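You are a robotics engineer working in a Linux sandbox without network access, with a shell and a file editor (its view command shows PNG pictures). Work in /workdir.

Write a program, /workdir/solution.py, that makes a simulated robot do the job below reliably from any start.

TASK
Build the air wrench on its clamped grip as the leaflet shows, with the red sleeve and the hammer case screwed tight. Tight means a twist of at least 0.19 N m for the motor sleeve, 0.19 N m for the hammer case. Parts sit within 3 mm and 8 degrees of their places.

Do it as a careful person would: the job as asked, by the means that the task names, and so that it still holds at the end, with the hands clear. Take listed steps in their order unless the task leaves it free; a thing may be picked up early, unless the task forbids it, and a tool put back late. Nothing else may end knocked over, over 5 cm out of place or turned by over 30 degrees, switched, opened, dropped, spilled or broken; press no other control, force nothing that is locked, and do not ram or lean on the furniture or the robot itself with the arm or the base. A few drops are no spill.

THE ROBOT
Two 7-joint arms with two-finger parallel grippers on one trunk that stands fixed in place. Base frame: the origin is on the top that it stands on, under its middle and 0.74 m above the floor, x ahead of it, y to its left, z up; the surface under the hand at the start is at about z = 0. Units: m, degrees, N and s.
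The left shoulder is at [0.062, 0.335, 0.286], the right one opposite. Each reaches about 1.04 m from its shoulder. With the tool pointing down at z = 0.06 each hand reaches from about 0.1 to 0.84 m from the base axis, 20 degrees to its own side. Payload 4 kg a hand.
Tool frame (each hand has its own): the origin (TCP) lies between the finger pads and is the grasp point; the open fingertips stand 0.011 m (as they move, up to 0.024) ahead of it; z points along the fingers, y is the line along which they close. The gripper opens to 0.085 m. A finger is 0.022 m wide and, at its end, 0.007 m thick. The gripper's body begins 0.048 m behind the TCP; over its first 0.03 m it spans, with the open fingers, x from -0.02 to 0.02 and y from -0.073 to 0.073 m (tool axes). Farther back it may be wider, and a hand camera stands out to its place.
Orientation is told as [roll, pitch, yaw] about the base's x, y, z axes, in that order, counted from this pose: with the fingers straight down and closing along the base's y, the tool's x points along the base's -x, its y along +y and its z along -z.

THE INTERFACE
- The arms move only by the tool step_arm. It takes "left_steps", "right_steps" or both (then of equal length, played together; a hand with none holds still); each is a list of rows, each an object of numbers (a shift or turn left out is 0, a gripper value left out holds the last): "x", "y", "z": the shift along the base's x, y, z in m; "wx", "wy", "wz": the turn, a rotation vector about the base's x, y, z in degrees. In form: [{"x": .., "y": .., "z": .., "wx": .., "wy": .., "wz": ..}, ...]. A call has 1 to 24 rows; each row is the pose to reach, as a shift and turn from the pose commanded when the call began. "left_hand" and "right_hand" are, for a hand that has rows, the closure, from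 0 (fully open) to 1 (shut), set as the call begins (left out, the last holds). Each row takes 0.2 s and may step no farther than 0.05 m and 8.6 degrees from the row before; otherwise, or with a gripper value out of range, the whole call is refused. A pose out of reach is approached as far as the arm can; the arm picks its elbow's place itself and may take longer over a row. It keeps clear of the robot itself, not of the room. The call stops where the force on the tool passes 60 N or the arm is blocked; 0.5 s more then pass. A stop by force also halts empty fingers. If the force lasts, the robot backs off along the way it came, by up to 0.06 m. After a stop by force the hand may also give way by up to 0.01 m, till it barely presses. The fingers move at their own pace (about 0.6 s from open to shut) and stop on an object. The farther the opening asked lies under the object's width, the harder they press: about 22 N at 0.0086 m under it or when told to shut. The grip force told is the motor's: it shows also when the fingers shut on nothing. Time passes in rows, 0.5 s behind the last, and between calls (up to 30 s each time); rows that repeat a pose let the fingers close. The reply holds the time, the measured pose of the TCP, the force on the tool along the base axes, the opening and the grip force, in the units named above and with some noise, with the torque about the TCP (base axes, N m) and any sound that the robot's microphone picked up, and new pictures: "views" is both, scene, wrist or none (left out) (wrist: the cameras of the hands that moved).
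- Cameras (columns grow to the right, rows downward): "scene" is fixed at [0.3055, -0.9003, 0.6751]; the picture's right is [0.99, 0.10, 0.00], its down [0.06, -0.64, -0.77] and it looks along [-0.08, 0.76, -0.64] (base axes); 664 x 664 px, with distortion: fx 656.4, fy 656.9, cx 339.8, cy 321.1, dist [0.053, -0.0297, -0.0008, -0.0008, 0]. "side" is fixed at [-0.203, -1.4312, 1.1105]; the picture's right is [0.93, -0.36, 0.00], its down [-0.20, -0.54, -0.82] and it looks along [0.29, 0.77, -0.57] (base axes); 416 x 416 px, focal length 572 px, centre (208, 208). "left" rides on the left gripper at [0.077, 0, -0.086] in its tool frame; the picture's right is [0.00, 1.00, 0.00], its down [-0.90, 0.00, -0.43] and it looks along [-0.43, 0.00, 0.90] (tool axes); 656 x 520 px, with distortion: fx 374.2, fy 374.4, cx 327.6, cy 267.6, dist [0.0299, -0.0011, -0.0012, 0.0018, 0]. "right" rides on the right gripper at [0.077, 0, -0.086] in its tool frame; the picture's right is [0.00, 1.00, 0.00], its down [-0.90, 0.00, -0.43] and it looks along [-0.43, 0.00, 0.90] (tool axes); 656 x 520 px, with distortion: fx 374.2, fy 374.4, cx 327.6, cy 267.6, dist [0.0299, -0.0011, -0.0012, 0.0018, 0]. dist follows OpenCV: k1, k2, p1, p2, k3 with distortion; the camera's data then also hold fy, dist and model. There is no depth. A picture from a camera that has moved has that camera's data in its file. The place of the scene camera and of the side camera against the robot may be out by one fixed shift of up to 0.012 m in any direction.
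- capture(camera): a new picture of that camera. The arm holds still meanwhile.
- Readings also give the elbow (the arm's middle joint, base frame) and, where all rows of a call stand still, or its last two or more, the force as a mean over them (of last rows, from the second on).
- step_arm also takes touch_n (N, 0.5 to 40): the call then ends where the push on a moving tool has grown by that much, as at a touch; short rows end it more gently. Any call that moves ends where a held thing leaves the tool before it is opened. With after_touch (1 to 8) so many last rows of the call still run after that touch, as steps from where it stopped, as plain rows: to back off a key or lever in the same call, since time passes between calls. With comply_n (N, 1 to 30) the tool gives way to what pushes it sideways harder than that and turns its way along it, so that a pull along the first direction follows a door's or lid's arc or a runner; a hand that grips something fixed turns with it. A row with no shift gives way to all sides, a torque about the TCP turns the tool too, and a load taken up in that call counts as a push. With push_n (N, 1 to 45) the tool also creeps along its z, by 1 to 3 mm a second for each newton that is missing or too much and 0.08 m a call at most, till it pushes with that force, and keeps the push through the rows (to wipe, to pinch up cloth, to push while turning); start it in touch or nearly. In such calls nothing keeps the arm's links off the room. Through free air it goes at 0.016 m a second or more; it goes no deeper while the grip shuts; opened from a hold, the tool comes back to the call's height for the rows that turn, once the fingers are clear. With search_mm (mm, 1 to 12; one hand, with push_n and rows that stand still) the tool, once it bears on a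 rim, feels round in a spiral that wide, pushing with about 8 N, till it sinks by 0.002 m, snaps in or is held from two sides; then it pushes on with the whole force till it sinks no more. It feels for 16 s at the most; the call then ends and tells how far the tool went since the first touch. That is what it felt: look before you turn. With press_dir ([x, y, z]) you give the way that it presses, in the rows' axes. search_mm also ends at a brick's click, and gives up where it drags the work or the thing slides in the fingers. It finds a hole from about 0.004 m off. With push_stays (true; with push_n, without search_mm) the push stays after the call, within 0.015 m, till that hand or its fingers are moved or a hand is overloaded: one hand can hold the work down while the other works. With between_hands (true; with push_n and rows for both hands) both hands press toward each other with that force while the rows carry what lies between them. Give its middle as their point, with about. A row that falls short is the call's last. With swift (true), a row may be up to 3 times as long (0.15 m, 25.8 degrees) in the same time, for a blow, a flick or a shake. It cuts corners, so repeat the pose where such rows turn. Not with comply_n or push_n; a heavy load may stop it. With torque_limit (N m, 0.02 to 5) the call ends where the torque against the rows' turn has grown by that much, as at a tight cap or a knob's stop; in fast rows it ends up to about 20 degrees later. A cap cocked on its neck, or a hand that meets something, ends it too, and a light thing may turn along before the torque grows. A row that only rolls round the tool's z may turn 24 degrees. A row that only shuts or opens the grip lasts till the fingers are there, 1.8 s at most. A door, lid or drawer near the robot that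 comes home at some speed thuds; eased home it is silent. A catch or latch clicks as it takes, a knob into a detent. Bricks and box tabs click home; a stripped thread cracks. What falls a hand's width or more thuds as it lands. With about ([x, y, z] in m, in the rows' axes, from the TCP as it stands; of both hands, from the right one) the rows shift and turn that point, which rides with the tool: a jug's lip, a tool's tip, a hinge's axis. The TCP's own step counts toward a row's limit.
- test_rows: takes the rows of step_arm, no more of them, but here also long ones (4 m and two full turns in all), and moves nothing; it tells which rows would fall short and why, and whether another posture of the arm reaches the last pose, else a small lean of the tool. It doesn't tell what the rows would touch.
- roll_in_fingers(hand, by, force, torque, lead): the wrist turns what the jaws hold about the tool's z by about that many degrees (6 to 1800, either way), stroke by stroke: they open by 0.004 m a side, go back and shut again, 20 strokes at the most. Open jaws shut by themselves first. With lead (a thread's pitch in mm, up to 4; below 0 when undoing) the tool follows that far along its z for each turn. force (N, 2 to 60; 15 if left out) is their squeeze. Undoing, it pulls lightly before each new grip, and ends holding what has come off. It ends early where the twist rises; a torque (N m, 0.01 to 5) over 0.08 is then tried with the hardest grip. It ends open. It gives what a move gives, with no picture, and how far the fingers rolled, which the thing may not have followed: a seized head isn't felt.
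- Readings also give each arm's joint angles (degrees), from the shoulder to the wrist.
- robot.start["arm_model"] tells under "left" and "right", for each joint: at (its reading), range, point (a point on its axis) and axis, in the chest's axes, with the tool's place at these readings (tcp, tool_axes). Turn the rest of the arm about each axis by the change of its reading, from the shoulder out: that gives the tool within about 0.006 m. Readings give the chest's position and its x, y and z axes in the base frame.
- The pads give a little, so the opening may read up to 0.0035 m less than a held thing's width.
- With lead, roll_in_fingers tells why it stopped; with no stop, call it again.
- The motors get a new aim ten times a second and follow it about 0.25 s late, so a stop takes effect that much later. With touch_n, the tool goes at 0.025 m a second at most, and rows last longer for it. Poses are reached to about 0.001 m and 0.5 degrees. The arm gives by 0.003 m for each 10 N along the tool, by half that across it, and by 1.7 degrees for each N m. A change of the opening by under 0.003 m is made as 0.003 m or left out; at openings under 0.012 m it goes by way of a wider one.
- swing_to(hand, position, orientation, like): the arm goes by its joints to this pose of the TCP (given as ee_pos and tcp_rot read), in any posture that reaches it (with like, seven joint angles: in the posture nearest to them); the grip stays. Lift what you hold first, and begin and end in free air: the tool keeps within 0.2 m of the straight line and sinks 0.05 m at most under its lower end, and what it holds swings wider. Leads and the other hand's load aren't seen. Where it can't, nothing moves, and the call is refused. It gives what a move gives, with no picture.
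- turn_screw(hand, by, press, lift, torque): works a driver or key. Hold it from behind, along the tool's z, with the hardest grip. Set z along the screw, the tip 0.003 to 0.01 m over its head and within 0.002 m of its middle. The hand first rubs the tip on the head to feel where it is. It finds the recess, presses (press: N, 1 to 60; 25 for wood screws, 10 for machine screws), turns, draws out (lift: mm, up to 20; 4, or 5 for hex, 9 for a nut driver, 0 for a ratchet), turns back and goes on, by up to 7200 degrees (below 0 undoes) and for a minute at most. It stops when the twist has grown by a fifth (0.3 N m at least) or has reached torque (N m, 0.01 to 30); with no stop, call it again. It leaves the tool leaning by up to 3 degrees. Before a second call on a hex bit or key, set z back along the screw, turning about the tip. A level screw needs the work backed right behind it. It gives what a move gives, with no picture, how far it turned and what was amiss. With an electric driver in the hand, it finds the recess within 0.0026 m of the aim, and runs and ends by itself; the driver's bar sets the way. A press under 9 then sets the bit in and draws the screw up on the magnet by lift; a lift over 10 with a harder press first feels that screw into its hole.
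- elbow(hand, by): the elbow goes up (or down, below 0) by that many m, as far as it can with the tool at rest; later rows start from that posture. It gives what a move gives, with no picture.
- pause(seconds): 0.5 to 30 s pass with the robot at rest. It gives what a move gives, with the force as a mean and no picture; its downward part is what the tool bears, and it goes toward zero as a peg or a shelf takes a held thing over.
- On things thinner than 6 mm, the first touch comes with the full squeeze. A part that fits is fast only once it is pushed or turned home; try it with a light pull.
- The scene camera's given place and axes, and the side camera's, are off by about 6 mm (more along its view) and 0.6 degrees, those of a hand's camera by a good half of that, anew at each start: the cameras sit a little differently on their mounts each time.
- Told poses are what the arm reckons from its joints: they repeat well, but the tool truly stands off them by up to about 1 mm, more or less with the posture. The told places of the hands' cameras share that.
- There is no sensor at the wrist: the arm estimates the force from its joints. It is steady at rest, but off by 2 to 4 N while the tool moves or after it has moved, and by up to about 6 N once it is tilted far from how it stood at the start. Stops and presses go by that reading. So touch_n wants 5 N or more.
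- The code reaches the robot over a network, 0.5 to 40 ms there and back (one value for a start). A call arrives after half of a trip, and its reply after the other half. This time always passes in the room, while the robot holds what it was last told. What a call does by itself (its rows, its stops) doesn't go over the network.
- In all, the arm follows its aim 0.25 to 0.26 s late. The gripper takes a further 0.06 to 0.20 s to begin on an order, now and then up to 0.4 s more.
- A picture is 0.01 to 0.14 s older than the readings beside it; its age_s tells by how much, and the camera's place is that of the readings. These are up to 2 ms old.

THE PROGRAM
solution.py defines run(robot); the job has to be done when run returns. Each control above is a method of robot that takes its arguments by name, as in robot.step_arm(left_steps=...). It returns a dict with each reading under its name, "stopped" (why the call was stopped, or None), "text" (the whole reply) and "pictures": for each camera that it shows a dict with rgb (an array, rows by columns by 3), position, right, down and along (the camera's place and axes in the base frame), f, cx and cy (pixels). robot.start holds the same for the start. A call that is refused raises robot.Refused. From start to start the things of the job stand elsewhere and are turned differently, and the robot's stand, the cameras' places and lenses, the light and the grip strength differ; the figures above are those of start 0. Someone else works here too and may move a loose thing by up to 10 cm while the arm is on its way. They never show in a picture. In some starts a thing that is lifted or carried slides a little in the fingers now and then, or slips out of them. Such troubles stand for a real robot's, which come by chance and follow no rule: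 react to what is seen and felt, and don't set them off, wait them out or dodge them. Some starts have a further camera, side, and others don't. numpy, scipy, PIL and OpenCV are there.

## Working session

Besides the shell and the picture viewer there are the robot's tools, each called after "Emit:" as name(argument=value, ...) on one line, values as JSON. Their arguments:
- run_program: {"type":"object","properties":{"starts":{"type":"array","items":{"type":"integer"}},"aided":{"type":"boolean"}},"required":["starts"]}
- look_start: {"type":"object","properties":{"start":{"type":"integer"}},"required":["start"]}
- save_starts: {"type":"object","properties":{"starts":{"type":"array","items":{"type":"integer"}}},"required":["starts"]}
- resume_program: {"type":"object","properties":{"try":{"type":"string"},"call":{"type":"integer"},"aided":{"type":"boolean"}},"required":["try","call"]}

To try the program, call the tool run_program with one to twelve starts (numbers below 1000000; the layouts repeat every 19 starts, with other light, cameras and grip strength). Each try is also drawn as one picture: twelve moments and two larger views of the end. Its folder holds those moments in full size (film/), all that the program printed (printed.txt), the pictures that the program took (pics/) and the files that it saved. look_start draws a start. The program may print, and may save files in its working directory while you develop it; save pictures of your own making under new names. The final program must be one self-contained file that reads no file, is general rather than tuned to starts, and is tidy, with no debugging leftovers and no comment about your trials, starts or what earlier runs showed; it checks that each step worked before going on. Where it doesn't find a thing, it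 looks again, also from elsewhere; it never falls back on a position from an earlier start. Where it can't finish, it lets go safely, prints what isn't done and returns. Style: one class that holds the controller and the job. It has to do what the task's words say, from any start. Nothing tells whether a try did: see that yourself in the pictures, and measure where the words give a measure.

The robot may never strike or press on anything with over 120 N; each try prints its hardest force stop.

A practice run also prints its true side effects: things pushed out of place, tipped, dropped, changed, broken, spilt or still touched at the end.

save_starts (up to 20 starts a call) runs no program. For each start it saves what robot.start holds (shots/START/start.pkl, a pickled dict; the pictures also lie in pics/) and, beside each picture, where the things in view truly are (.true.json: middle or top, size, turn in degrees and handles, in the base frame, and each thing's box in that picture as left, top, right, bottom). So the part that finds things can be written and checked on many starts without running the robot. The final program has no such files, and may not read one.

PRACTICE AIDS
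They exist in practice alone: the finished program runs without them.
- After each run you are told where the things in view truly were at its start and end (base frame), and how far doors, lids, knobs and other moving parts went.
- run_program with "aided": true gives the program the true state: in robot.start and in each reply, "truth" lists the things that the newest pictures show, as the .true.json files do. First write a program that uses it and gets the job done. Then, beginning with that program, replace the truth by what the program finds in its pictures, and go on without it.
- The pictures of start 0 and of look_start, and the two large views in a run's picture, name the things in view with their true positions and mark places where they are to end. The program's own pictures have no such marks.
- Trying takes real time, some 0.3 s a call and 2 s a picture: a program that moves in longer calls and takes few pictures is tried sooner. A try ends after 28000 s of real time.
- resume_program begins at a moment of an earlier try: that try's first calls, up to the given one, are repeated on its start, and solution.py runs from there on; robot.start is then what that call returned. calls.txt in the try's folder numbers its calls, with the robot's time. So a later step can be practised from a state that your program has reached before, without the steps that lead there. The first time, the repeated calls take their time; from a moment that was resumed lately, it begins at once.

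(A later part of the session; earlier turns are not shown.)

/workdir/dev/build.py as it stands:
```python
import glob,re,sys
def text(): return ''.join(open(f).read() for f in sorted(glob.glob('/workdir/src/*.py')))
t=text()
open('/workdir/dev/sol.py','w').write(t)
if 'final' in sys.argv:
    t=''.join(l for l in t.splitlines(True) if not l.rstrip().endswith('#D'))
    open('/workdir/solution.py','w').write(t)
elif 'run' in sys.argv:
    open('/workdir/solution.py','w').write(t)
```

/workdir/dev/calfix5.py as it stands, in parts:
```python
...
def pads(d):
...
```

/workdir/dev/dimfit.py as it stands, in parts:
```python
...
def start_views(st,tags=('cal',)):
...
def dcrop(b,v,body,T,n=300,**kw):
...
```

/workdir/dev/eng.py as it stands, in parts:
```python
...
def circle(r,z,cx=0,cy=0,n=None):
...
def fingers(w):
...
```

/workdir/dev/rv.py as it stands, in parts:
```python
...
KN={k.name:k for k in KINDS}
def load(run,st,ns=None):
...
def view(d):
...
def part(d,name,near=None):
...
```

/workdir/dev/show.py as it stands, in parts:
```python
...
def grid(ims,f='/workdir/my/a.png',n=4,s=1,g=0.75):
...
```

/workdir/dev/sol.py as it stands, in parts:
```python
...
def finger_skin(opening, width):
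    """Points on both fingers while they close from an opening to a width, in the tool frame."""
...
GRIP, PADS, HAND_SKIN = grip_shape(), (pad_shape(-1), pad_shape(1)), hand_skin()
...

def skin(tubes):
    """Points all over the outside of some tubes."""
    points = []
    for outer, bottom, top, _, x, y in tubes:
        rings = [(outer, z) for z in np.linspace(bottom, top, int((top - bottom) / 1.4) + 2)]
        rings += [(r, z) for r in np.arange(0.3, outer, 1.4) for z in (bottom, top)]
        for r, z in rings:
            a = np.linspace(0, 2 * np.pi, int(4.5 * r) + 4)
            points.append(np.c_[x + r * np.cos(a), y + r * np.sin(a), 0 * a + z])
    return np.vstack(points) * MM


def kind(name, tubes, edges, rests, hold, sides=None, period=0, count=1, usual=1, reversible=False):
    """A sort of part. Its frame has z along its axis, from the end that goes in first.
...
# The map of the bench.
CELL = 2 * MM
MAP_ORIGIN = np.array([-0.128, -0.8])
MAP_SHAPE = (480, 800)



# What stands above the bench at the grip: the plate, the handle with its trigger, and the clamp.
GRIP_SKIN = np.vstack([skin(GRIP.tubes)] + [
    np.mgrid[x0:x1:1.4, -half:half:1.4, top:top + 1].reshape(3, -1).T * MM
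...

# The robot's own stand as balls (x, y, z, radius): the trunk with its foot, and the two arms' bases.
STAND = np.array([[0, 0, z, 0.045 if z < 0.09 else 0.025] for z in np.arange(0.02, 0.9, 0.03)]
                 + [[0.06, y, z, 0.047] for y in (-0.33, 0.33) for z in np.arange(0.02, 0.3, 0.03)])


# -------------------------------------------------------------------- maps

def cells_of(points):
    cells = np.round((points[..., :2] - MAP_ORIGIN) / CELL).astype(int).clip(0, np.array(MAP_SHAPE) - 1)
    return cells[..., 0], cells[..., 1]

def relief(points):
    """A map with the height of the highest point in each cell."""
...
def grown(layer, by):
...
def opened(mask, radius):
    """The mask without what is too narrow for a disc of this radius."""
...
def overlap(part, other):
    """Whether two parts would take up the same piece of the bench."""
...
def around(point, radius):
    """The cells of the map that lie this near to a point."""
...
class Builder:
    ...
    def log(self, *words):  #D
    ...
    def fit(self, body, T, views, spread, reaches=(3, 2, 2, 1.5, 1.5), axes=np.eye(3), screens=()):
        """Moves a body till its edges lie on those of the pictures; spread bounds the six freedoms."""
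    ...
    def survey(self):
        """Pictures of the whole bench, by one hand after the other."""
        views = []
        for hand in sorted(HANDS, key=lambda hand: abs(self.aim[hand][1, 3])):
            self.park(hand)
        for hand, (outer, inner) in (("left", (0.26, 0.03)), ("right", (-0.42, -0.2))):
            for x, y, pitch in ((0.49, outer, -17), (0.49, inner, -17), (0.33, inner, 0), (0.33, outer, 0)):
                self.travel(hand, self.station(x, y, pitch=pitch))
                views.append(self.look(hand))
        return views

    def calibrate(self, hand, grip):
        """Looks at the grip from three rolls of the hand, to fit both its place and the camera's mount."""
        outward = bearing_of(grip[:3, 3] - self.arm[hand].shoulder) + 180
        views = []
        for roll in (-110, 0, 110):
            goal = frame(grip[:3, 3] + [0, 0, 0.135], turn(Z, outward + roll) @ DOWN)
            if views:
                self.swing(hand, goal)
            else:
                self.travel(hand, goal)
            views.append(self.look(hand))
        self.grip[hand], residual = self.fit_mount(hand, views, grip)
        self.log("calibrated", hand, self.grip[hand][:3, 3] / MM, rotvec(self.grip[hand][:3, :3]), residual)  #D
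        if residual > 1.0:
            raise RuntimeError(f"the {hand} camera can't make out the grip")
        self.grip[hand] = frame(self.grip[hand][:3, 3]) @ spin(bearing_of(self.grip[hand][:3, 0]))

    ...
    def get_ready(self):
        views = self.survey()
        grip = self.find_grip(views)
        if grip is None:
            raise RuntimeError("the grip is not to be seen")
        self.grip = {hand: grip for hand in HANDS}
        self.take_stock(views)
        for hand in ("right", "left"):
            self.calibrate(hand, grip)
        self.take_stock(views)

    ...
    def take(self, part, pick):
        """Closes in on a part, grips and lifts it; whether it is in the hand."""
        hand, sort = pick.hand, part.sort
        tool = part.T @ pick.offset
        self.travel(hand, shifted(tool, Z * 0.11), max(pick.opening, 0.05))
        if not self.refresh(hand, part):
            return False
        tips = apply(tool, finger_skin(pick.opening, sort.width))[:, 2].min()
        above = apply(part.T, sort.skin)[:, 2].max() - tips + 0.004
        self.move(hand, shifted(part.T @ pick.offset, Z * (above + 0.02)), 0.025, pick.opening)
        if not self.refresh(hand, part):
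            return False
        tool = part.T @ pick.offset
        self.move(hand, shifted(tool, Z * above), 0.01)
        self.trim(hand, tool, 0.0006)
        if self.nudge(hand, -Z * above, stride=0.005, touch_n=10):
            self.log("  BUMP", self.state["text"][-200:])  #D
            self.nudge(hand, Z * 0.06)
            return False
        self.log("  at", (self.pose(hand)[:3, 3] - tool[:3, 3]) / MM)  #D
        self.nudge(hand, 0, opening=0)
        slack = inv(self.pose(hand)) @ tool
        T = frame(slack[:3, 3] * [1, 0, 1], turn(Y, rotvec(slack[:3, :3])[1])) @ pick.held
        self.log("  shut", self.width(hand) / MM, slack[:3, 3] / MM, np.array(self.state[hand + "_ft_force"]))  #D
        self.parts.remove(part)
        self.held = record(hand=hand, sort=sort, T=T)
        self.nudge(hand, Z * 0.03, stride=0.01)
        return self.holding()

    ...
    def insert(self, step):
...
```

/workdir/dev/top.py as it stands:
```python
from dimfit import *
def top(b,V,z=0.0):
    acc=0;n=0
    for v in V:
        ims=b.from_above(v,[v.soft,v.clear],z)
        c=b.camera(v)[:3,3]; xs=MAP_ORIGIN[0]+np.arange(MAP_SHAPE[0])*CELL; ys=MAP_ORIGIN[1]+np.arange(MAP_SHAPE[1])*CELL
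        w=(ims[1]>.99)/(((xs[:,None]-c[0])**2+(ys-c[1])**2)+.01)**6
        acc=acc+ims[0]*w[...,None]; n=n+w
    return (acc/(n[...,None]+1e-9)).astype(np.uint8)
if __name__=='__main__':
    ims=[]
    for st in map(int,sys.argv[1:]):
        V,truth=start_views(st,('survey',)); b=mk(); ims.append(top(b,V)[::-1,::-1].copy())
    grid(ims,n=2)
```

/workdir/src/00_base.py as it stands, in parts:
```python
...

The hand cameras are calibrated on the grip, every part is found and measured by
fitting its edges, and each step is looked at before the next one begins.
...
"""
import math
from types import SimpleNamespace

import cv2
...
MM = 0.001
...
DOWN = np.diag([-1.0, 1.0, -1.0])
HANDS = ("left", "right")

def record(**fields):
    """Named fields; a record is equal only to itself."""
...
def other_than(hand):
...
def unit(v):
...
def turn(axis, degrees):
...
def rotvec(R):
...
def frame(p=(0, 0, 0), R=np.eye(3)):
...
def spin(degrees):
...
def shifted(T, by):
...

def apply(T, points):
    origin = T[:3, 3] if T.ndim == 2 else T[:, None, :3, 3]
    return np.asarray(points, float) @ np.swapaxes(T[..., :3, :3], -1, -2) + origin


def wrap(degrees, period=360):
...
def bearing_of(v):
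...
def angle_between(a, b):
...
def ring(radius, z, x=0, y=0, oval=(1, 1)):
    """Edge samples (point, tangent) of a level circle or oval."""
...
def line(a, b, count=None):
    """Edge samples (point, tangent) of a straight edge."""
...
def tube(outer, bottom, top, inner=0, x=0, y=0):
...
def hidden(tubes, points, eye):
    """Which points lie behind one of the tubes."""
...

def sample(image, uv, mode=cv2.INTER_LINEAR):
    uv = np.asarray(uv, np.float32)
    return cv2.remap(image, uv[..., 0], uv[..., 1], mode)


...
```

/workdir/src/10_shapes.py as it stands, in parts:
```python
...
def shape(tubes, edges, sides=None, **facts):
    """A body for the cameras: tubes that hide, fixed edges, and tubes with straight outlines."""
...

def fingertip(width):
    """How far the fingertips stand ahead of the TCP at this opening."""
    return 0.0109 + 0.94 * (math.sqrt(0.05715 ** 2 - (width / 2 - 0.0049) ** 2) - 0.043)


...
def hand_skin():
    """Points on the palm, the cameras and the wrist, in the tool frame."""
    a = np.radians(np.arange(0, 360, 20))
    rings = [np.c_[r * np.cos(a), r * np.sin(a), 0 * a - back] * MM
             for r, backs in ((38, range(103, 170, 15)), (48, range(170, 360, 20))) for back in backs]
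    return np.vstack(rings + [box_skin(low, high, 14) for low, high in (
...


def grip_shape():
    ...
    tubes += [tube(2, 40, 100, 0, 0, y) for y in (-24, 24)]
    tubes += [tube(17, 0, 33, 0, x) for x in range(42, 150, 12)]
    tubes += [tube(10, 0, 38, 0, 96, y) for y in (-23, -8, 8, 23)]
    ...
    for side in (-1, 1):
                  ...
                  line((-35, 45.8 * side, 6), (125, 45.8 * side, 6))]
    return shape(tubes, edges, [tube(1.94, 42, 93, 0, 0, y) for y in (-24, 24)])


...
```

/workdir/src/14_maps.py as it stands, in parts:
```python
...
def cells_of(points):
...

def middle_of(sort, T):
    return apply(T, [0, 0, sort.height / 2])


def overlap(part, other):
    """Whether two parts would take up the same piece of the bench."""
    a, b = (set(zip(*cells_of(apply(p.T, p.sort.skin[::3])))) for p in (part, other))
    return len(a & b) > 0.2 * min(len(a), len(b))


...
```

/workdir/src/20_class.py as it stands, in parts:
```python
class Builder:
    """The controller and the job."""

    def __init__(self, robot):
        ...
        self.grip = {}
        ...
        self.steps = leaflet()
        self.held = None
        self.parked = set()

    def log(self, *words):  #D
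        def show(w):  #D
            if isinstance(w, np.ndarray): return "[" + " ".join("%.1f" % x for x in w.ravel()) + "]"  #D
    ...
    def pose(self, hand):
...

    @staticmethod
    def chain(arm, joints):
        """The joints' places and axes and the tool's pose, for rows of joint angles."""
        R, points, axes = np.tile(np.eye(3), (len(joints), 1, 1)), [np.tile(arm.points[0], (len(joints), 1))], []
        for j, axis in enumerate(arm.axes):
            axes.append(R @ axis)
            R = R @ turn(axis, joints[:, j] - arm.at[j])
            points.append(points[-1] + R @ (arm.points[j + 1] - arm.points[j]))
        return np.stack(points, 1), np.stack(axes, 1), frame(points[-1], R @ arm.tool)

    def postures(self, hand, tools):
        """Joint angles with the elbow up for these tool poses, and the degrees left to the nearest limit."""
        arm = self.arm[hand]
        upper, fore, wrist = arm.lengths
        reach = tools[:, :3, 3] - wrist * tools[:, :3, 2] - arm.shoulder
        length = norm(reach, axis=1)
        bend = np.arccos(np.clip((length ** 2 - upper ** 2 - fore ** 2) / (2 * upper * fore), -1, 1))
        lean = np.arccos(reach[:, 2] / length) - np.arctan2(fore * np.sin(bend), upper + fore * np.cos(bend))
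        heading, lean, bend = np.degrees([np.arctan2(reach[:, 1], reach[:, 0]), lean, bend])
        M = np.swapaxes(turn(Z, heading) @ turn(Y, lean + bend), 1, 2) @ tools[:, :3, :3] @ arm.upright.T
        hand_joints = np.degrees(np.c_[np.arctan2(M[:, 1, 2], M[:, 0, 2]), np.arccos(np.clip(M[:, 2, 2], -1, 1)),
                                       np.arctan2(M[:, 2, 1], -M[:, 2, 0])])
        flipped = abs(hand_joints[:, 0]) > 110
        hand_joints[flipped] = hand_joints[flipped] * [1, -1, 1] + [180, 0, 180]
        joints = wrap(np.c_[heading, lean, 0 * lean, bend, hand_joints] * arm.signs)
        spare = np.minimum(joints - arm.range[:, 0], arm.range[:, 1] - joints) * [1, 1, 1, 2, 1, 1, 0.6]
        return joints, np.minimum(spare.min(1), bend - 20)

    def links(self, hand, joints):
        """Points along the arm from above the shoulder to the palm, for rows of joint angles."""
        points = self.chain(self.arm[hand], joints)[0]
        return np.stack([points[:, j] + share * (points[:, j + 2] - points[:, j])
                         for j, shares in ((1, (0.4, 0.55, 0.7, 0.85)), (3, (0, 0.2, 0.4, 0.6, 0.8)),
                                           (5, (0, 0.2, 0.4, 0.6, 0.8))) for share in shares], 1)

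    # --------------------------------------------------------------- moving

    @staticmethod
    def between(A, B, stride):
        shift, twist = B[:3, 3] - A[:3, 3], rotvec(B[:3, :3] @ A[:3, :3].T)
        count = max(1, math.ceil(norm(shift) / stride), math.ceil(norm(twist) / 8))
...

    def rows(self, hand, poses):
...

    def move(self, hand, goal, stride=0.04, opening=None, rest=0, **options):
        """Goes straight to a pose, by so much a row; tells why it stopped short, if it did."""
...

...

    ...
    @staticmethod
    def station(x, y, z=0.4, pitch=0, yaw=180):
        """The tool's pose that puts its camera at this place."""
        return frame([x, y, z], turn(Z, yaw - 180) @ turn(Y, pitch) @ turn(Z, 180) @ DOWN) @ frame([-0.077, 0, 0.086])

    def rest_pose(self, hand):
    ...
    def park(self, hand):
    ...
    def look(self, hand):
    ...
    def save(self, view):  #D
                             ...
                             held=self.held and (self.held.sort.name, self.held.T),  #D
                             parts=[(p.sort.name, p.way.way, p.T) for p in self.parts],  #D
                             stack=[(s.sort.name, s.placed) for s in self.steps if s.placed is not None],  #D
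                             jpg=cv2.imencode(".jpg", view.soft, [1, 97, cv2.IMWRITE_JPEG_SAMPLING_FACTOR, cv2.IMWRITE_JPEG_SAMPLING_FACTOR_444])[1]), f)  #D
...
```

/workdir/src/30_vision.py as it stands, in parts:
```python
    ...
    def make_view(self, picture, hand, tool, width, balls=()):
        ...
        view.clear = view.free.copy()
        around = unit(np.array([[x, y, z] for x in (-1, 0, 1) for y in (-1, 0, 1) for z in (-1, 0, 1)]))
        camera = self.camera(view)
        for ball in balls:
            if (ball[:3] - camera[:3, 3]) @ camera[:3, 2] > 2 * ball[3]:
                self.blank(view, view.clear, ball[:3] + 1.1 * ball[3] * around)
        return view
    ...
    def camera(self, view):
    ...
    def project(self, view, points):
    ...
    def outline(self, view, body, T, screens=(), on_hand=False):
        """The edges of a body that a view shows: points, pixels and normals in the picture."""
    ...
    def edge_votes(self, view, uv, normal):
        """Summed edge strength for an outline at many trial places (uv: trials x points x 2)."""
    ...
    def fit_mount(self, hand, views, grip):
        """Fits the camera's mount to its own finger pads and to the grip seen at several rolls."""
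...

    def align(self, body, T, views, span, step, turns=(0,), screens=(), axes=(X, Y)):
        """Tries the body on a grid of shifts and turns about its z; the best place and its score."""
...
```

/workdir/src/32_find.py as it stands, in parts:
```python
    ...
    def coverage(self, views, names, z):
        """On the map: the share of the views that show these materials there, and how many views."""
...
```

```bash
cd /workdir && cp -r src src_v1 && python3 - <<'E'
import re
p='src/10_shapes.py'; t=open(p).read()
t=t.replace("for x in range(42, 150, 12)]","for x in range(42, 120, 12)]")
t=t.replace('''    return shape(tubes, edges, [tube(1.94, 42, 93, 0, 0, y) for y in (-24, 24)])
''','''    tops = [np.mgrid[x0:x1:1.4, y0:y1:1.4, z:z + 1].reshape(3, -1).T * MM for x0, x1, y0, y1, z in (
        (-41, 145, -46, 47, 6), (25, 135, -17, 18, 38), (85, 107, -31, 32, 44), (135, 163, -7, 8, 27))]
    bolts = [tube(5.2, 6, 12, 0, x, y) for x in (-32, 136) for y in (-37, 37)]
    return shape(tubes, edges, [tube(1.94, 42, 93, 0, 0, y) for y in (-24, 24)],
                 skin=np.vstack([skin(tubes + bolts), *tops]))
''')
sk='''def skin(tubes):
    """Points all over the outside of some tubes."""
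    points = []
    for outer, bottom, top, _, x, y in tubes:
        rings = [(outer, z) for z in np.linspace(bottom, top, int((top - bottom) / 1.4) + 2)]
        rings += [(r, z) for r in np.arange(0.3, outer, 1.4) for z in (bottom, top)]
        for r, z in rings:
            a = np.linspace(0, 2 * np.pi, int(4.5 * r) + 4)
            points.append(np.c_[x + r * np.cos(a), y + r * np.sin(a), 0 * a + z])
    return np.vstack(points) * MM


'''
t=t.replace("def fingertip(width):",sk+"def fingertip(width):")
t=t.replace('''    rings = [np.c_[r * np.cos(a), r * np.sin(a), 0 * a - back] * MM
''','''    rings = [np.c_[r * np.cos(a), r * np.sin(a), 0 * a - back] * MM
''')
t=t.rstrip()+'''

# The robot's own stand as balls (x, y, z, radius): the trunk with its foot, and the two arms' bases.
STAND = np.array([[0, 0, z, 0.045 if z < 0.09 else 0.025] for z in np.arange(0.02, 0.9, 0.03)]
                 + [[0.06, y, z, 0.047] for y in (-0.33, 0.33) for z in np.arange(0.02, 0.3, 0.03)])


# ------------------------------------------------------------------- parts

'''
open(p,'w').write(t)
p='src/00_base.py'; t=open(p).read()
t=t.replace("import math\n","import math\nfrom itertools import product\n")
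t=t.replace('''def apply(T, points):''','''def turned(T, R, about):
    """The pose turned by R about a point."""
    return frame(about, R) @ frame(-np.asarray(about)) @ T


def apply(T, points):''')
t=re.sub(r'def angle_between.*?\n\n\n','',t,flags=re.S)
open(p,'w').write(t)
E
cat > src/12_kinds.py <<'E'
def notches(z):
    edges = []
    for side in (-1, 1):
        edges += [line((22.3 * side, y, z), (25.3 * side, y, z), 5) for y in (-2.35, 2.35)]
        edges.append(line((21.6 * side, -1.8, z), (21.6 * side, 1.8, z), 5))
    return edges


def slots(z):
    pair = np.vstack([line((9, y, z), (18, y, z), 6) for y in (-2.2, 2.2)])
    return [np.c_[pair[:, :3] @ R.T, pair[:, 3:] @ R.T] for R in turn(Z, np.arange(0, 360, 60))]


def block(x, y, bottom, top):
    """The twelve edges of a box, given by its least and greatest x and y."""
    edges = [line((a, b, bottom), (a, b, top)) for a in x for b in y]
    for z in (bottom, top):
        edges += [line((x[0], b, z), (x[1], b, z), 6) for b in y]
        edges += [line((a, y[0], z), (a, y[1], z), 4) for a in x]
    return edges


def standing(material, level, outer, inner=0, tilt=0):
    """A way to stand, and the coloured ring (its level and radii) that gives it away from above."""
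    return record(material=material, tilt=tilt, R=turn(Y, tilt), level=level * MM, ring=(outer, inner))


def lying(material, tilt=90, roll=90):
    """A way to lie or lean, by the angle of the part's axis from the vertical."""
    return record(material=material, tilt=tilt, R=turn(Y, tilt) @ turn(Z, roll), level=None, ring=None)


def hold(width, level, depth, azimuths=range(0, 360, 10), sides=(0, -8, 8), endwise=False):
    """A place to grip a part: its width and level there, and how far the fingertips pass that.

    It lists the grasps by azimuth, by pitch (the tool's angle to the part's axis) and by the shift along the pads.
    """
    pitches = (90,) if endwise else (0, 15, 30, 35, 40, 45, 50, 55, 65, 75, 90, 105, 120, 130, 135, 145, 165, 180)
    grasps = np.array(list(product(azimuths, {wrap(side * pitch) for pitch in pitches for side in (1, -1)}, sides)))
    return record(width=width * MM, centre=Z * level * MM, depth=depth * MM, grasps=grasps,
                  R=turn(Z, grasps[:, 0]) @ turn(X if endwise else Y, grasps[:, 1]) @ DOWN)


def kind(name, tubes, edges, ways, holds, sides=None, period=0, usual=1, reversible=False, rolls=True):
    """A sort of part. Its frame has z along its axis, from the end that goes in first.

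    ways are the ways in which it rests, the usual ones first. It is built in by the first of its holds.
    period is the turn after which it looks the same (0: any).
    """
    points, height = skin(tubes), max(t[2] for t in tubes) * MM
    material = " ".join(way.material for way in ways)
    leanings = [lying(material, tilt) for tilt in range(13, 90 if reversible else 180, 13)
                if all(abs(tilt - way.tilt) > 8 for way in ways)]
    for way in ways + leanings:
        way.T = frame(R=way.R) @ frame(-Z * height / 2)
        way.T = shifted(way.T, -Z * apply(way.T, points)[:, 2].min())
        way.level = way.level or apply(way.T, Z * height / 2)[2] + 0.002
    return shape(tubes, edges, sides, name=name, ways=ways, usual=ways[:usual], leanings=leanings, holds=holds,
                 period=period, reversible=reversible, rolls=rolls, skin=points, height=height,
                 radius=norm(points[:, :2], axis=1).max())


def plate(name, material, pocket_up):
    flat, hollow = (0, 12) if pocket_up else (12, 0)
    tubes = [tube(25.9, *sorted((flat, 6)), 6.5), tube(25.9, *sorted((6, hollow)), 14.4)]
    edges = [ring(25.8, 11.9), ring(25.8, 0.1), ring(7.25, flat), ring(15.3, hollow), ring(6.4, 6)]
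    ways = [standing(material, 12, 25, 16), standing(material, 12, 25, 16, 180), lying(material)]
    return kind(name, tubes, edges + notches(12) + notches(0), ways, [hold(52, 7, 4.5)], period=180)


BEARING = kind(
    "bearing", [tube(13.9, 0, 10, 6.2)],
    [ring(r, z) for z in (0, 10) for r in (11.78, 8.16)] + [ring(r, z) for z in (0.5, 9.5) for r in (13.75, 6.5)],
    [standing("red wall brown", 10, 12, 8), lying("grey")], [hold(28, 8, 3), hold(28, 5, 3)], reversible=True)
BRONZE, ALLOY = plate("bronze plate", "brass wood", False), plate("alloy plate", "grey", True)
ROTOR = kind(
    "rotor", [tube(5.9, 0, 12.5), tube(18.9, 12.5, 52.3), tube(5.9, 52.3, 82)],
    [ring(18.9, 12.8), ring(18.9, 52.3), ring(4.7, 82.3), ring(5, 0)] + slots(52.3) + slots(12.5),
    [standing("grey", 52, 18), lying("grey")], [hold(12, 66, 8), hold(38, 38, 9)], period=60)
CYLINDER = kind(
    "cylinder", [tube(25.9, 0, 40, 20.5)],
    [ring(25.85, z) for z in (0.1, 39.9)] + [ring(1, z, oval=(20.3, 22)) for z in (0, 40)] + notches(40) + notches(0),
    [standing("grey", 40, 26, 21), lying("grey")], [hold(52, 25, 8)], period=180, reversible=True)
VANE = kind(
    "vane", [tube(1.5, 0, 40, 0, x) for x in (-4, -2, 0, 2, 4)], block((-5.5, 5.5), (-1.5, 1.5), 0, 40),
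    [standing("brown", 40, 3), lying("brown")],
    [hold(3, 34, 5, (0, 180), (-4.5, 4.5)), hold(11, 31, 5, (90, 270)), hold(40, 20, 3, (90, 270), endwise=True)],
    sides=[], period=180, reversible=True, rolls=False)
SLEEVE = kind(
    "sleeve", [tube(30, 0, 82, 27)], [ring(r, z) for z in (0, 82) for r in (29.95, 27.4)],
    [lying("red"), standing("red", 82, 30, 26)], [hold(60, 60, 9), hold(60, 41, 7)], usual=2, reversible=True)
CAGE = kind(
    "cage", [tube(21.95, 0, 22, 6), tube(21.95, 22, 43.6, 9.45)],
    [ring(21.9, 43.5), ring(21.9, 0.3), ring(9.45, 43.6), ring(5.9, 22), ring(6.5, 0)]
    + [ring(4.42, 43.6, x) for x in (-15.55, 15.55)],
    [standing("grey", 44, 21, 10), standing("grey", 44, 21, 8, 180), lying("grey")],
    [hold(44, 28, 8), hold(44, 18, 8)], period=180)
PIN = kind(
    "pin", [tube(3.9, 0, 29.3)], [ring(3.25, 29.3), ring(3.9, 0.6)], [standing("grey", 29, 3.2), lying("grey")],
    [hold(8, 23, 5), hold(8, 27, 2.5), hold(29.5, 14.6, 3, endwise=True)], reversible=True)
BUSH = kind(
    "bush", [tube(8.8, 0, 12, 4.5)], [ring(r, z) for z in (0.2, 11.8) for r in (8.72, 4.6)],
    [standing("brass wood", 12, 8.5, 4.5), lying("brass wood")],
    [hold(18, 9, 3.5), hold(12, 6, 7, endwise=True)], reversible=True)
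SPRING = kind(
    "spring", [tube(8.3, 0, 18, 6.5)], [ring(r, z) for z in (0.5, 18) for r in (8.3, 6.5)],
    [standing("grey", 17, 8, 5.5), lying("grey")], [hold(16.6, 14, 4), hold(18, 9, 7, endwise=True)], reversible=True)
ANVIL = kind(
    "anvil", [tube(3.8, 0, 27), tube(14, 27, 37), tube(10, 37, 65), tube(6.4, 65, 81.5),
              tube(5, 27, 37, 0, 15), tube(5, 27, 37, 0, -15)],
    [ring(3.8, 1), ring(14, 27), ring(14, 37), ring(10, 65)] + block((-6.35, 6.35), (-6.35, 6.35), 66, 81.5)
    + block((13, 20), (-4.8, 4.8), 27, 37) + block((-20, -13), (-4.8, 4.8), 27, 37),
    [lying("grey", 99), lying("grey", 107, 0)],
    [hold(20, 55, 5), hold(7.6, 13, 6), hold(12.7, 76, 5, range(0, 360, 90))],
    sides=[tube(3.8, 1, 27), tube(10, 37, 65)], period=180, rolls=False)
CASE = kind(
    "case", [tube(26.2, 0, 8, 23), tube(29.8, 8, 16, 23), tube(27.7, 16, 40, 23), tube(27.2, 40, 59, 23),
             tube(23, 59, 65, 11), tube(15.45, 65, 82, 11)],
    [ring(25.5, 0), ring(23, 0), ring(29.7, 8), ring(22, 65), ring(15.4, 81.5)],
    [lying("grey", 93.5), standing("grey", 62, 26), standing("grey", 78, 27, 22, 180)],
    [hold(54.5, 48, 9), hold(55.4, 32, 7)], usual=2)
KINDS = (SLEEVE, BRONZE, CASE, ROTOR, CYLINDER, CAGE, ALLOY, ANVIL, BEARING, BUSH, VANE, SPRING, PIN)

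# Materials by their colour against the bench: log(red / green), log(blue / green).
MATERIALS = {"bench": (0.0, 0.0), "grey": (0.19, 0.14), "blue": (0.02, 0.3), "brass": (0.42, -0.52),
             "wood": (0.42, -0.25), "brown": (0.66, -0.22), "red": (0.7, 0.02), "wall": (0.42, 0.15)}
E
python3 - <<'E'
p='/workdir/src/14_maps.py'; t=open(p).read()
t=t.replace('''-- maps

''','''-- maps

CELL = 2 * MM
MAP_ORIGIN = np.array([-0.128, -0.8])
MAP_SHAPE = (512, 800)


''')
t=t.replace('''def middle_of(sort, T):
    return apply(T, [0, 0, sort.height / 2])
''','''def middle_of(part):
    return apply(part.T, Z * part.sort.height / 2)


def points_of(part):
    return apply(part.T, part.sort.skin)
''')
t=t.replace("cells_of(apply(p.T, p.sort.skin[::3]))","cells_of(points_of(p)[::3])")
open(p,'w').write(t)
E
cat > src/16_steps.py <<'E'


# ------------------------------------------------------------- the leaflet

def step(sort, z, entry, host, yaw=0, at=(0, 0), free=None, across=90, outside=0, pitches=(0,), lead=0, rides=False):
    """One part's seat in the grip's frame, and the way in.

    From the level entry on it may touch something; at the level free it is let go to slide home, or screwed.
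    host is the earlier step that it is lined up with; if it rides on that, it turns with it.
    across bounds the angle between the jaws' travel and the handle, outside keeps the tool off the axis,
    and lead is the pitch of its thread.
    """
    return record(sort=sort, seat=frame(np.array([*at, z]) * MM, turn(Z, yaw)), entry=entry * MM, host=host,
                  free=(free or z) * MM, bears=bool(lead or not free), across=across, outside=outside * MM,
                  pitches=pitches, lead=lead, rides=rides, done=False)


def leaflet():
    bearing = step(BEARING, 36.5, 40.5, None, across=20)
    bronze = step(BRONZE, 40.5, 101, None, 90, across=20)
    rotor = step(ROTOR, 40.3, 52.5, bronze)
    cylinder = step(CYLINDER, 52.5, 101, rotor, 90, across=50)
    vanes = [step(VANE, 52.5, 92.5, rotor, yaw, 14.4 * turn(Z, yaw)[:2, 0], free=74, outside=18, rides=True)
             for yaw in range(0, 360, 60)]
    alloy = step(ALLOY, 92.5, 122.5, rotor, 90, across=50)
    upper = step(BEARING, 98.5, 122.5, alloy, free=100.5)
    sleeve = step(SLEEVE, 32.5, 105, alloy, free=37, lead=1.5)
    cage = step(CAGE, 108.5, 122.5, upper, 90)
    pins = [step(PIN, 123, 152.5, cage, at=(0, y), free=136, rides=True) for y in (-15.55, 15.55)]
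    bush = step(BUSH, 122.5, 152.5, cage, free=148)
    spring = step(SPRING, 134.5, 152.5, cage, free=143.5)
    anvil = step(ANVIL, 125.5, 153, cage, 90, pitches=(40, 45, 50, 55))
    case = step(CASE, 106.5, 207, cage, free=111.5, lead=1.5)
    return [bearing, bronze, rotor, cylinder, *vanes, alloy, upper, sleeve, cage, *pins, bush, spring, anvil, case]
E
cd dev && cat > t.py <<'E'
import sys; sys.path.insert(0,'..')
from rv import *
# anvil / case / sleeve geometry from close views
import importlib
D=load(10,0,[165,166]); VV=[view(D[n]) for n in (165,166)]; b=VV[0][0]; V=[v for _,v in VV]
for name in ('anvil','case'):
    k=KN[name]; T=part(D[166],name)[2]
    T1,m=b.fit(k,T,V,[.003,.003,.002,3,3,3],(4,3,3,2,2,2,1.5,1.5))
    print(name,m,'tilt',np.degrees(np.arccos(T1[2,2])),'roll',np.degrees(np.arcsin(T1[2,0])),'low',(apply(T1,k.skin)[:,2].min()-b.bench)/MM)
    ims=[dcrop(b,v,k,T1,450) for v in V] if name=='anvil' else ims+[dcrop(b,v,k,T1,450) for v in V]
D=load(10,1,[88,89]); VV=[view(D[n]) for n in (88,89)]; b=VV[0][0]; V=[v for _,v in VV]; k=SLEEVE; T=part(D[89],'sleeve')[2]
T1,m=b.fit(k,T,V,[.003,.003,.002,3,3,3],(4,3,3,2,2,2,1.5,1.5)); print(m,'tilt',np.degrees(np.arccos(T1[2,2])),'low',(apply(T1,k.skin)[:,2].min()-b.bench)/MM,(T1-T)[:3,3]/MM)
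ims+=[dcrop(b,v,k,T1,450) for v in V]
D=load(10,1,[90]); b,v=view(D[90]); ims.append(dcrop(b,v,k,v.tool@D[90]['held'][1],450))
grid(ims,n=4)
E
python3 t.py
```

```text
anvil 0.5968388520528646 tilt 96.71392136116887 roll 0.39307682031898034 low 0.5127413995351591
case 0.5400934546741247 tilt 94.50371279743098 roll -0.09465689171766684 low 0.42897112979399876
0.6864960338375272 tilt 90.3164395695382 low -1.0178105349215176 [-0.96 -0.02 -0.57]
```

View /workdir/my/a.png

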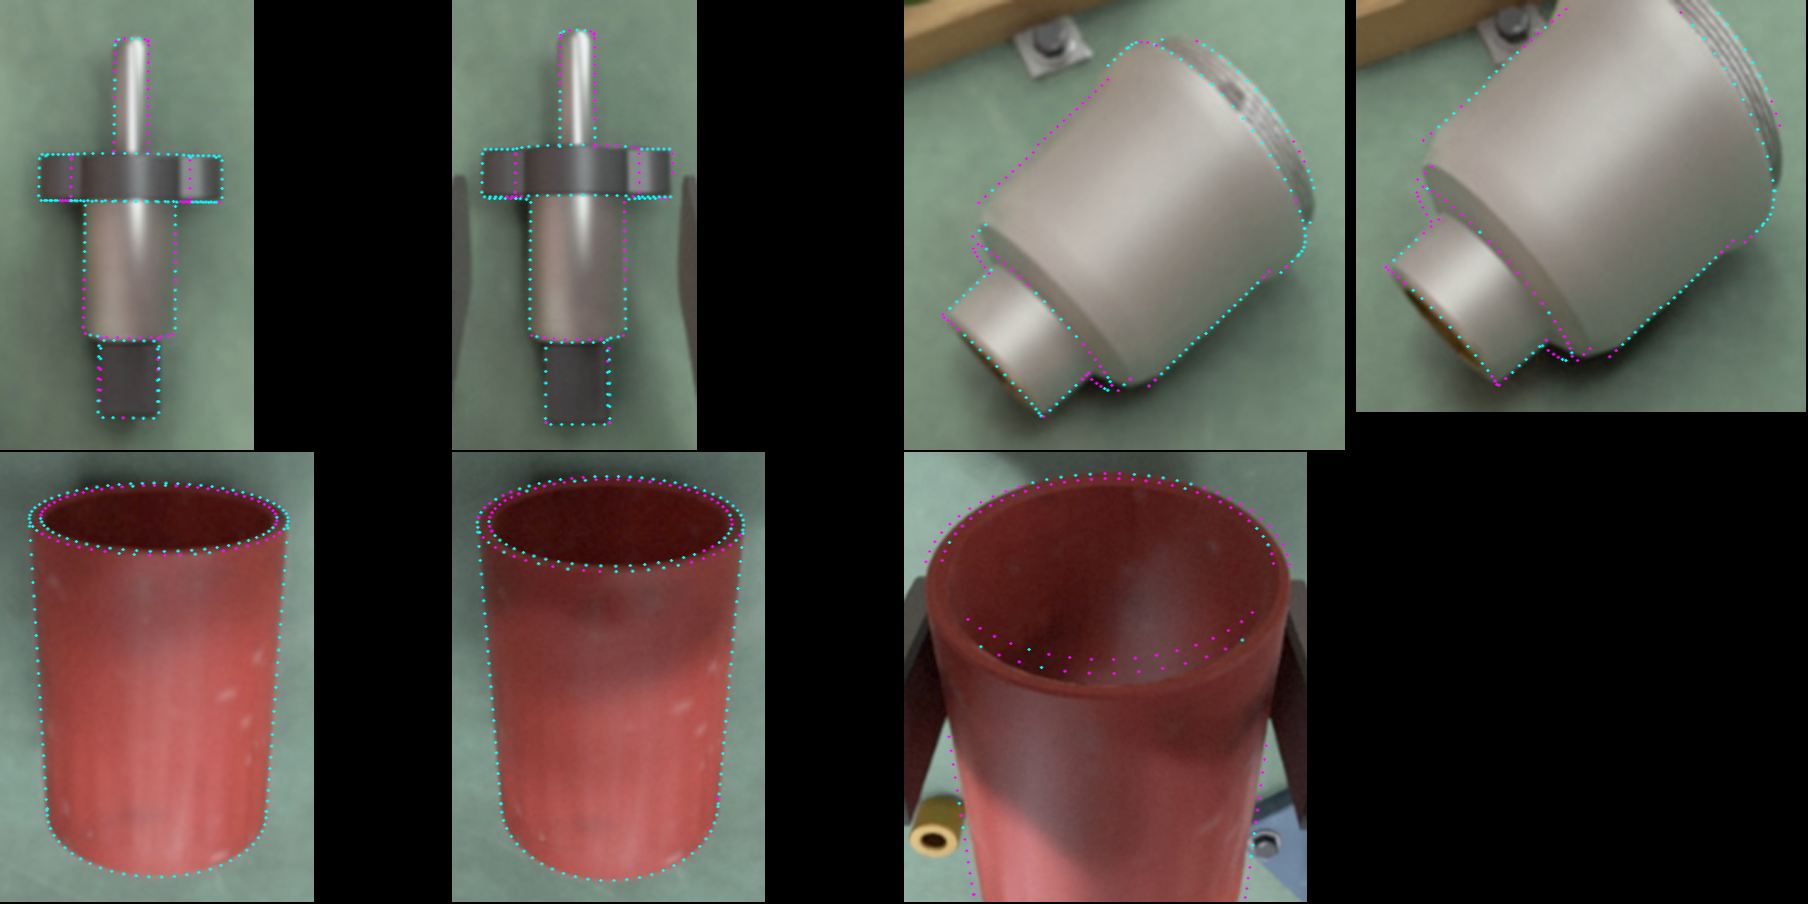

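```bash
cd /workdir && python3 - <<'E'
import re
p='src/12_kinds.py'; t=open(p).read()
t=t.replace('lying("grey", 99), lying("grey", 107, 0)','lying("grey", 96.6), lying("grey", 105, 0)').replace('lying("grey", 93.5)','lying("grey", 94.2)')
open(p,'w').write(t)
p='src/00_base.py'; t=open(p).read()
t=t.replace('''def sample(image''','''def inside(tubes, points):
    """Which points lie within the outer wall of one of the tubes."""
    x, y, z = np.moveaxis(points / MM, -1, 0)
    return np.any([(np.hypot(x - a, y - b) < outer) & (z > bottom) & (z < top)
                   for outer, bottom, top, _, a, b in tubes], 0)


def sample(image''')
open(p,'w').write(t)

p='src/20_class.py'; t=open(p).read()
t=t.replace('''    """The controller and the job."""
''','''    """The controller and the job. InterruptedError ends one attempt, RuntimeError the whole job."""
''')
t=t.replace('''        self.held = None
        self.parked = set()
''','''        self.held = None
        self.parked = set()
        self.trail = None
        self.phantoms = []
''',1)
a=t.index("    def move(self"); b=t.index("    @staticmethod\n    def station")
t=t[:a]+'''    def move(self, hand, goal, stride=0.04, opening=None, **options):
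        """Goes straight to a pose, by so much a row; whether a touch ended it early."""
        poses = self.between(self.aim[hand], goal, stride)
        if opening is not None:
            options[hand + "_hand"] = float(np.clip(1 - opening / 0.085, 0, 1))
        for first in range(0, len(poses), 24):
            start, part = self.aim[hand], poses[first:first + 24]
            self.state = self.robot.step_arm(**{hand + "_steps": self.rows(hand, part)}, **options)
            if self.state["stopped"] and "on the row's line" in self.state["text"]:
                way = part[-1][:3, 3] - start[:3, 3]
                share = (self.pose(hand)[:3, 3] - start[:3, 3]) @ way / (way @ way + 1e-12)
                self.aim[hand] = shifted(part[-1], (np.clip(share, 0, 1) - 1) * way)
                self.check_hold()
                return True
            self.check_arrival(hand, part[-1])
        return False

    def check_arrival(self, hand, goal):
        stopped, here = self.state["stopped"], self.pose(hand)
        short = norm(here[:3, 3] - goal[:3, 3]) > 0.008 or norm(rotvec(here[:3, :3] @ goal[:3, :3].T)) > 3
        self.aim[hand] = here if stopped or short else goal
        self.parked.discard(hand)
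        if stopped or short: self.log("STOP", hand, (stopped or "")[:90], (here[:3, 3] - goal[:3, 3]) / MM, here[:3, 3] / MM, "" if stopped else self.state["text"][-400:])  #D
        self.check_hold()
        if stopped or short:
            raise InterruptedError(f"the {hand} arm was held up")

    def check_hold(self):
        """Gives the held part up as lost when the fingers no longer stand as wide as it is."""
        held = self.held
        if held and not -min(0.005, 0.7 * held.width) < self.width(held.hand) - held.width < 0.0025:
            self.held, self.trail = None, apply(self.pose(held.hand) @ held.T, Z * held.sort.height / 2)
            self.log("LOST", held.sort.name, self.width(held.hand) / MM, self.trail / MM)  #D
            raise InterruptedError(f"the {held.sort.name} is not in the fingers")

    def nudge(self, hand, by, **options):
        return self.move(hand, shifted(self.aim[hand], by), **options)

    def trim(self, hand, goal, within):
        """Corrects the aim till the tool reads this near to the goal across the vertical."""
        for _ in range(3):
            miss = (goal[:3, 3] - self.pose(hand)[:3, 3]) * [1, 1, 0]
            self.log("    trim", miss[:2] / MM, rotvec(goal[:3, :3] @ self.pose(hand)[:3, :3].T))  #D
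            if norm(miss) < within:
                break
            self.nudge(hand, miss)

    def swing(self, hand, goal, joints=None, splits=3):
        """Goes to a pose by the joints; a swing that is refused is made in halves."""
        joints = self.postures(hand, goal[None])[0] if joints is None else joints
        orientation = Rotation.from_matrix(goal[:3, :3] @ DOWN).as_euler("xyz", degrees=True)
        before, t0 = self.joints(hand), self.state["time"]  #D
        try:
            self.state = self.robot.swing_to(hand=hand, position=goal[:3, 3].tolist(),
                                             orientation=orientation.tolist(), like=joints[0].tolist())
        except self.robot.Refused as refusal:
            self.log("REFUSED", refusal, self.joints(hand), joints)  #D
            if not splits:
                raise InterruptedError(f"the {hand} arm finds no way") from refusal
            middle = (self.joints(hand) + joints) / 2
            self.swing(hand, self.chain(self.arm[hand], middle)[2][0], middle, splits - 1)
            self.swing(hand, goal, joints, splits - 1)
        else:
            self.log("    swing", hand, abs(self.joints(hand) - before).max(), self.state["time"] - t0, self.joints(hand), abs(self.joints(hand) - joints).max())  #D
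            self.check_arrival(hand, goal)

    def route(self, hand, start, goal):
        """The least raised ends between which a swing clears all that is known, and whether it does."""
        points = [finger_skin(self.width(hand), self.width(hand))[::3], HAND_SKIN[::2]]
        if self.held and self.held.hand == hand:
            points.append(apply(self.held.T, self.held.sort.skin[::9]))
        heights = self.heights()
        tall = heights * (heights > 0.31)
        ceiling = np.maximum(grown(heights - tall, 0.02).clip(0.04, None) + 0.02, grown(tall, 0.004))
        options = []
        for lifts in sorted(product((0, 0.03, 0.06, 0.1, 0.15, 0.21, 0.28), repeat=2), key=sum):
            ends = np.array([shifted(T, Z * lift) for T, lift in zip((start, goal), lifts)])
            joints, spare = self.postures(hand, ends)
            swept = apply(self.chain(self.arm[hand], np.linspace(*joints, 40))[2], np.vstack(points))
            fouls = (swept[..., 2] < ceiling[cells_of(swept)]).sum() + 1000 * ((spare < 2) & np.array(lifts, bool)).sum()
            options.append((fouls, ends))
            if not fouls:
                break
        fouls, ends = min(options, key=lambda option: option[0])
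        return ends, not fouls

    def cross(self, hand, goal, opening=None):
        """Goes up, across and down to a pose; by way of the open bench where the direct way isn't clear."""
        ends, clear = self.route(hand, self.aim[hand], goal)
        stops = [goal]
        if not clear:
            self.log("  DETOUR")  #D
            stops.insert(0, self.station(0.42, 0.45 * (self.arm[hand].shoulder[1] + goal[1, 3]) / 2, 0.38))
        for stop in stops:
            if not clear:
                ends, _ = self.route(hand, self.aim[hand], stop)
            if ends[0][2, 3] > self.aim[hand][2, 3] + 0.002:
                self.move(hand, ends[0], 0.025)
            self.swing(hand, ends[1])
        if ends[1][2, 3] > goal[2, 3] + 0.002 or opening:
            self.move(hand, goal, 0.025, opening)

    def travel(self, hand, goal, opening=None):
        self.park(other_than(hand))
        self.cross(hand, goal, opening)

'''+t[b:]
t=t.replace('''        return frame([x, y, z], turn(Z, yaw - 180) @ turn(Y, pitch) @ turn(Z, 180) @ DOWN) @ frame([-0.077, 0, 0.086])''',
'''        return frame([x, y, z], turn(Y, pitch) @ turn(Z, 180) @ DOWN) @ frame([-0.077, 0, 0.086])''').replace("z=0.4, pitch=0, yaw=180","z=0.4, pitch=0")
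t=t.replace("parts=[(p.sort.name, p.way.way, p.T) for p in self.parts]","parts=[(p.sort.name, '', p.T) for p in self.parts], room=self.shots == 15 and (self.room, self.wood)").replace("stack=[(s.sort.name, s.placed) for s in self.steps if s.placed is not None]","stack=[(s.sort.name, s.seat) for s in self.steps if s.done]")
open(p,'w').write(t)

p='src/30_vision.py'; t=open(p).read()
t=t.replace('''        around = unit(np.array([[x, y, z] for x in (-1, 0, 1) for y in (-1, 0, 1) for z in (-1, 0, 1)]))
''','''        sphere = unit(np.array(list(product((-1, 0, 1), repeat=3))))
''').replace("1.1 * ball[3] * around","1.1 * ball[3] * sphere")
a=t.index("    def align(")
t=t[:a]+'''    def align(self, body, T, views, span, pitch, screens=()):
        """Tries the body on a grid of level shifts; the best place and its score."""
        steps = np.arange(-round(span / pitch), round(span / pitch) + 1) * pitch
        shifts = np.stack(np.meshgrid(steps, steps, 0), -1).reshape(-1, 3)
        votes, count = np.zeros(len(shifts)), 10
        for view in views:
            points, uv, normal = self.outline(view, body, T, screens)
            if len(uv):
                middle = points.mean(0)
                moved = self.project(view, middle + shifts) - self.project(view, middle)
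                votes += self.edge_votes(view, uv + moved[:, None], normal)
                count += len(uv)
        return shifted(T, shifts[votes.argmax()]), votes.max() / count

    def score(self, body, T, views, screens=()):
        """How well the pictures' edges bear out a body at this pose."""
        return self.align(body, T, views, 0, 1, screens)[1]

'''
open(p,'w').write(t)

p='src/32_find.py'; t=open(p).read()
a=t.index("    @staticmethod\n    def stencils")
t=t[:a]+'''    @staticmethod
    def stencils(sort, way):
        """For each heading: weights on the map's cells, for the part's patch and against its border."""
        reach = math.ceil((norm(apply(way.T, sort.skin)[:, :2], axis=1).max() + 0.008) / CELL)
        radius = np.hypot(*np.mgrid[-reach:reach + 1, -reach:reach + 1]) * CELL / MM
        if way.ring:
            outer, inner = way.ring
            patch = (radius <= outer) & (radius >= inner)
            border = (radius > outer + 2) & (radius < outer + 7) | (radius < inner - 3)
            yield 0, patch / patch.sum() - 0.8 * border / border.sum()
            return
        for heading in range(0, 360, 15):
            patch = np.zeros(radius.shape, np.uint8)
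            cells = np.round(apply(spin(heading) @ way.T, sort.skin * [0.85, 0.85, 1]) / CELL).astype(int)
            patch[cells[:, 0] + reach, cells[:, 1] + reach] = 1
            border = grown(patch, 0.008) - grown(patch, 0.002)
            yield heading, patch / patch.sum() - 0.6 * border / border.sum()

    def patches(self, views, sort, way, floor, allowed, count):
        """Poses on a floor at which a part's coloured patch stands out, the likeliest first."""
        share = self.coverage(views, way.material.split(), floor + way.level)[0].astype(np.float32)
        merit, headings = np.zeros(MAP_SHAPE, np.float32), np.zeros(MAP_SHAPE)
        for heading, stencil in self.stencils(sort, way):
            match = cv2.filter2D(share, -1, stencil) * allowed
            headings[match > merit] = heading
            merit = np.maximum(merit, match)
        found = []
        while len(found) < count and merit.max() > 0.2:
            cell = np.unravel_index(merit.argmax(), merit.shape)
            spot = frame([*(MAP_ORIGIN + np.array(cell) * CELL), floor])
            found.append(record(sort=sort, T=spot @ spin(headings[cell]) @ way.T, merit=merit[cell], failures=[]))
            cv2.circle(merit, (int(cell[1]), int(cell[0])), len(stencil) // 2, 0, -1)
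        return found

    def views_of(self, views, point):
        """The three nearest views that show a point."""
        showing = [view for view in views
                   if sample(view.clear, self.project(view, point)[None, None], cv2.INTER_NEAREST)[0, 0]]
        return sorted(showing, key=lambda view: norm(self.camera(view)[:3, 3] - point))[:3]

    def screens_for(self, part):
        """What may hide a part: the work, and the rack that a vane stands in."""
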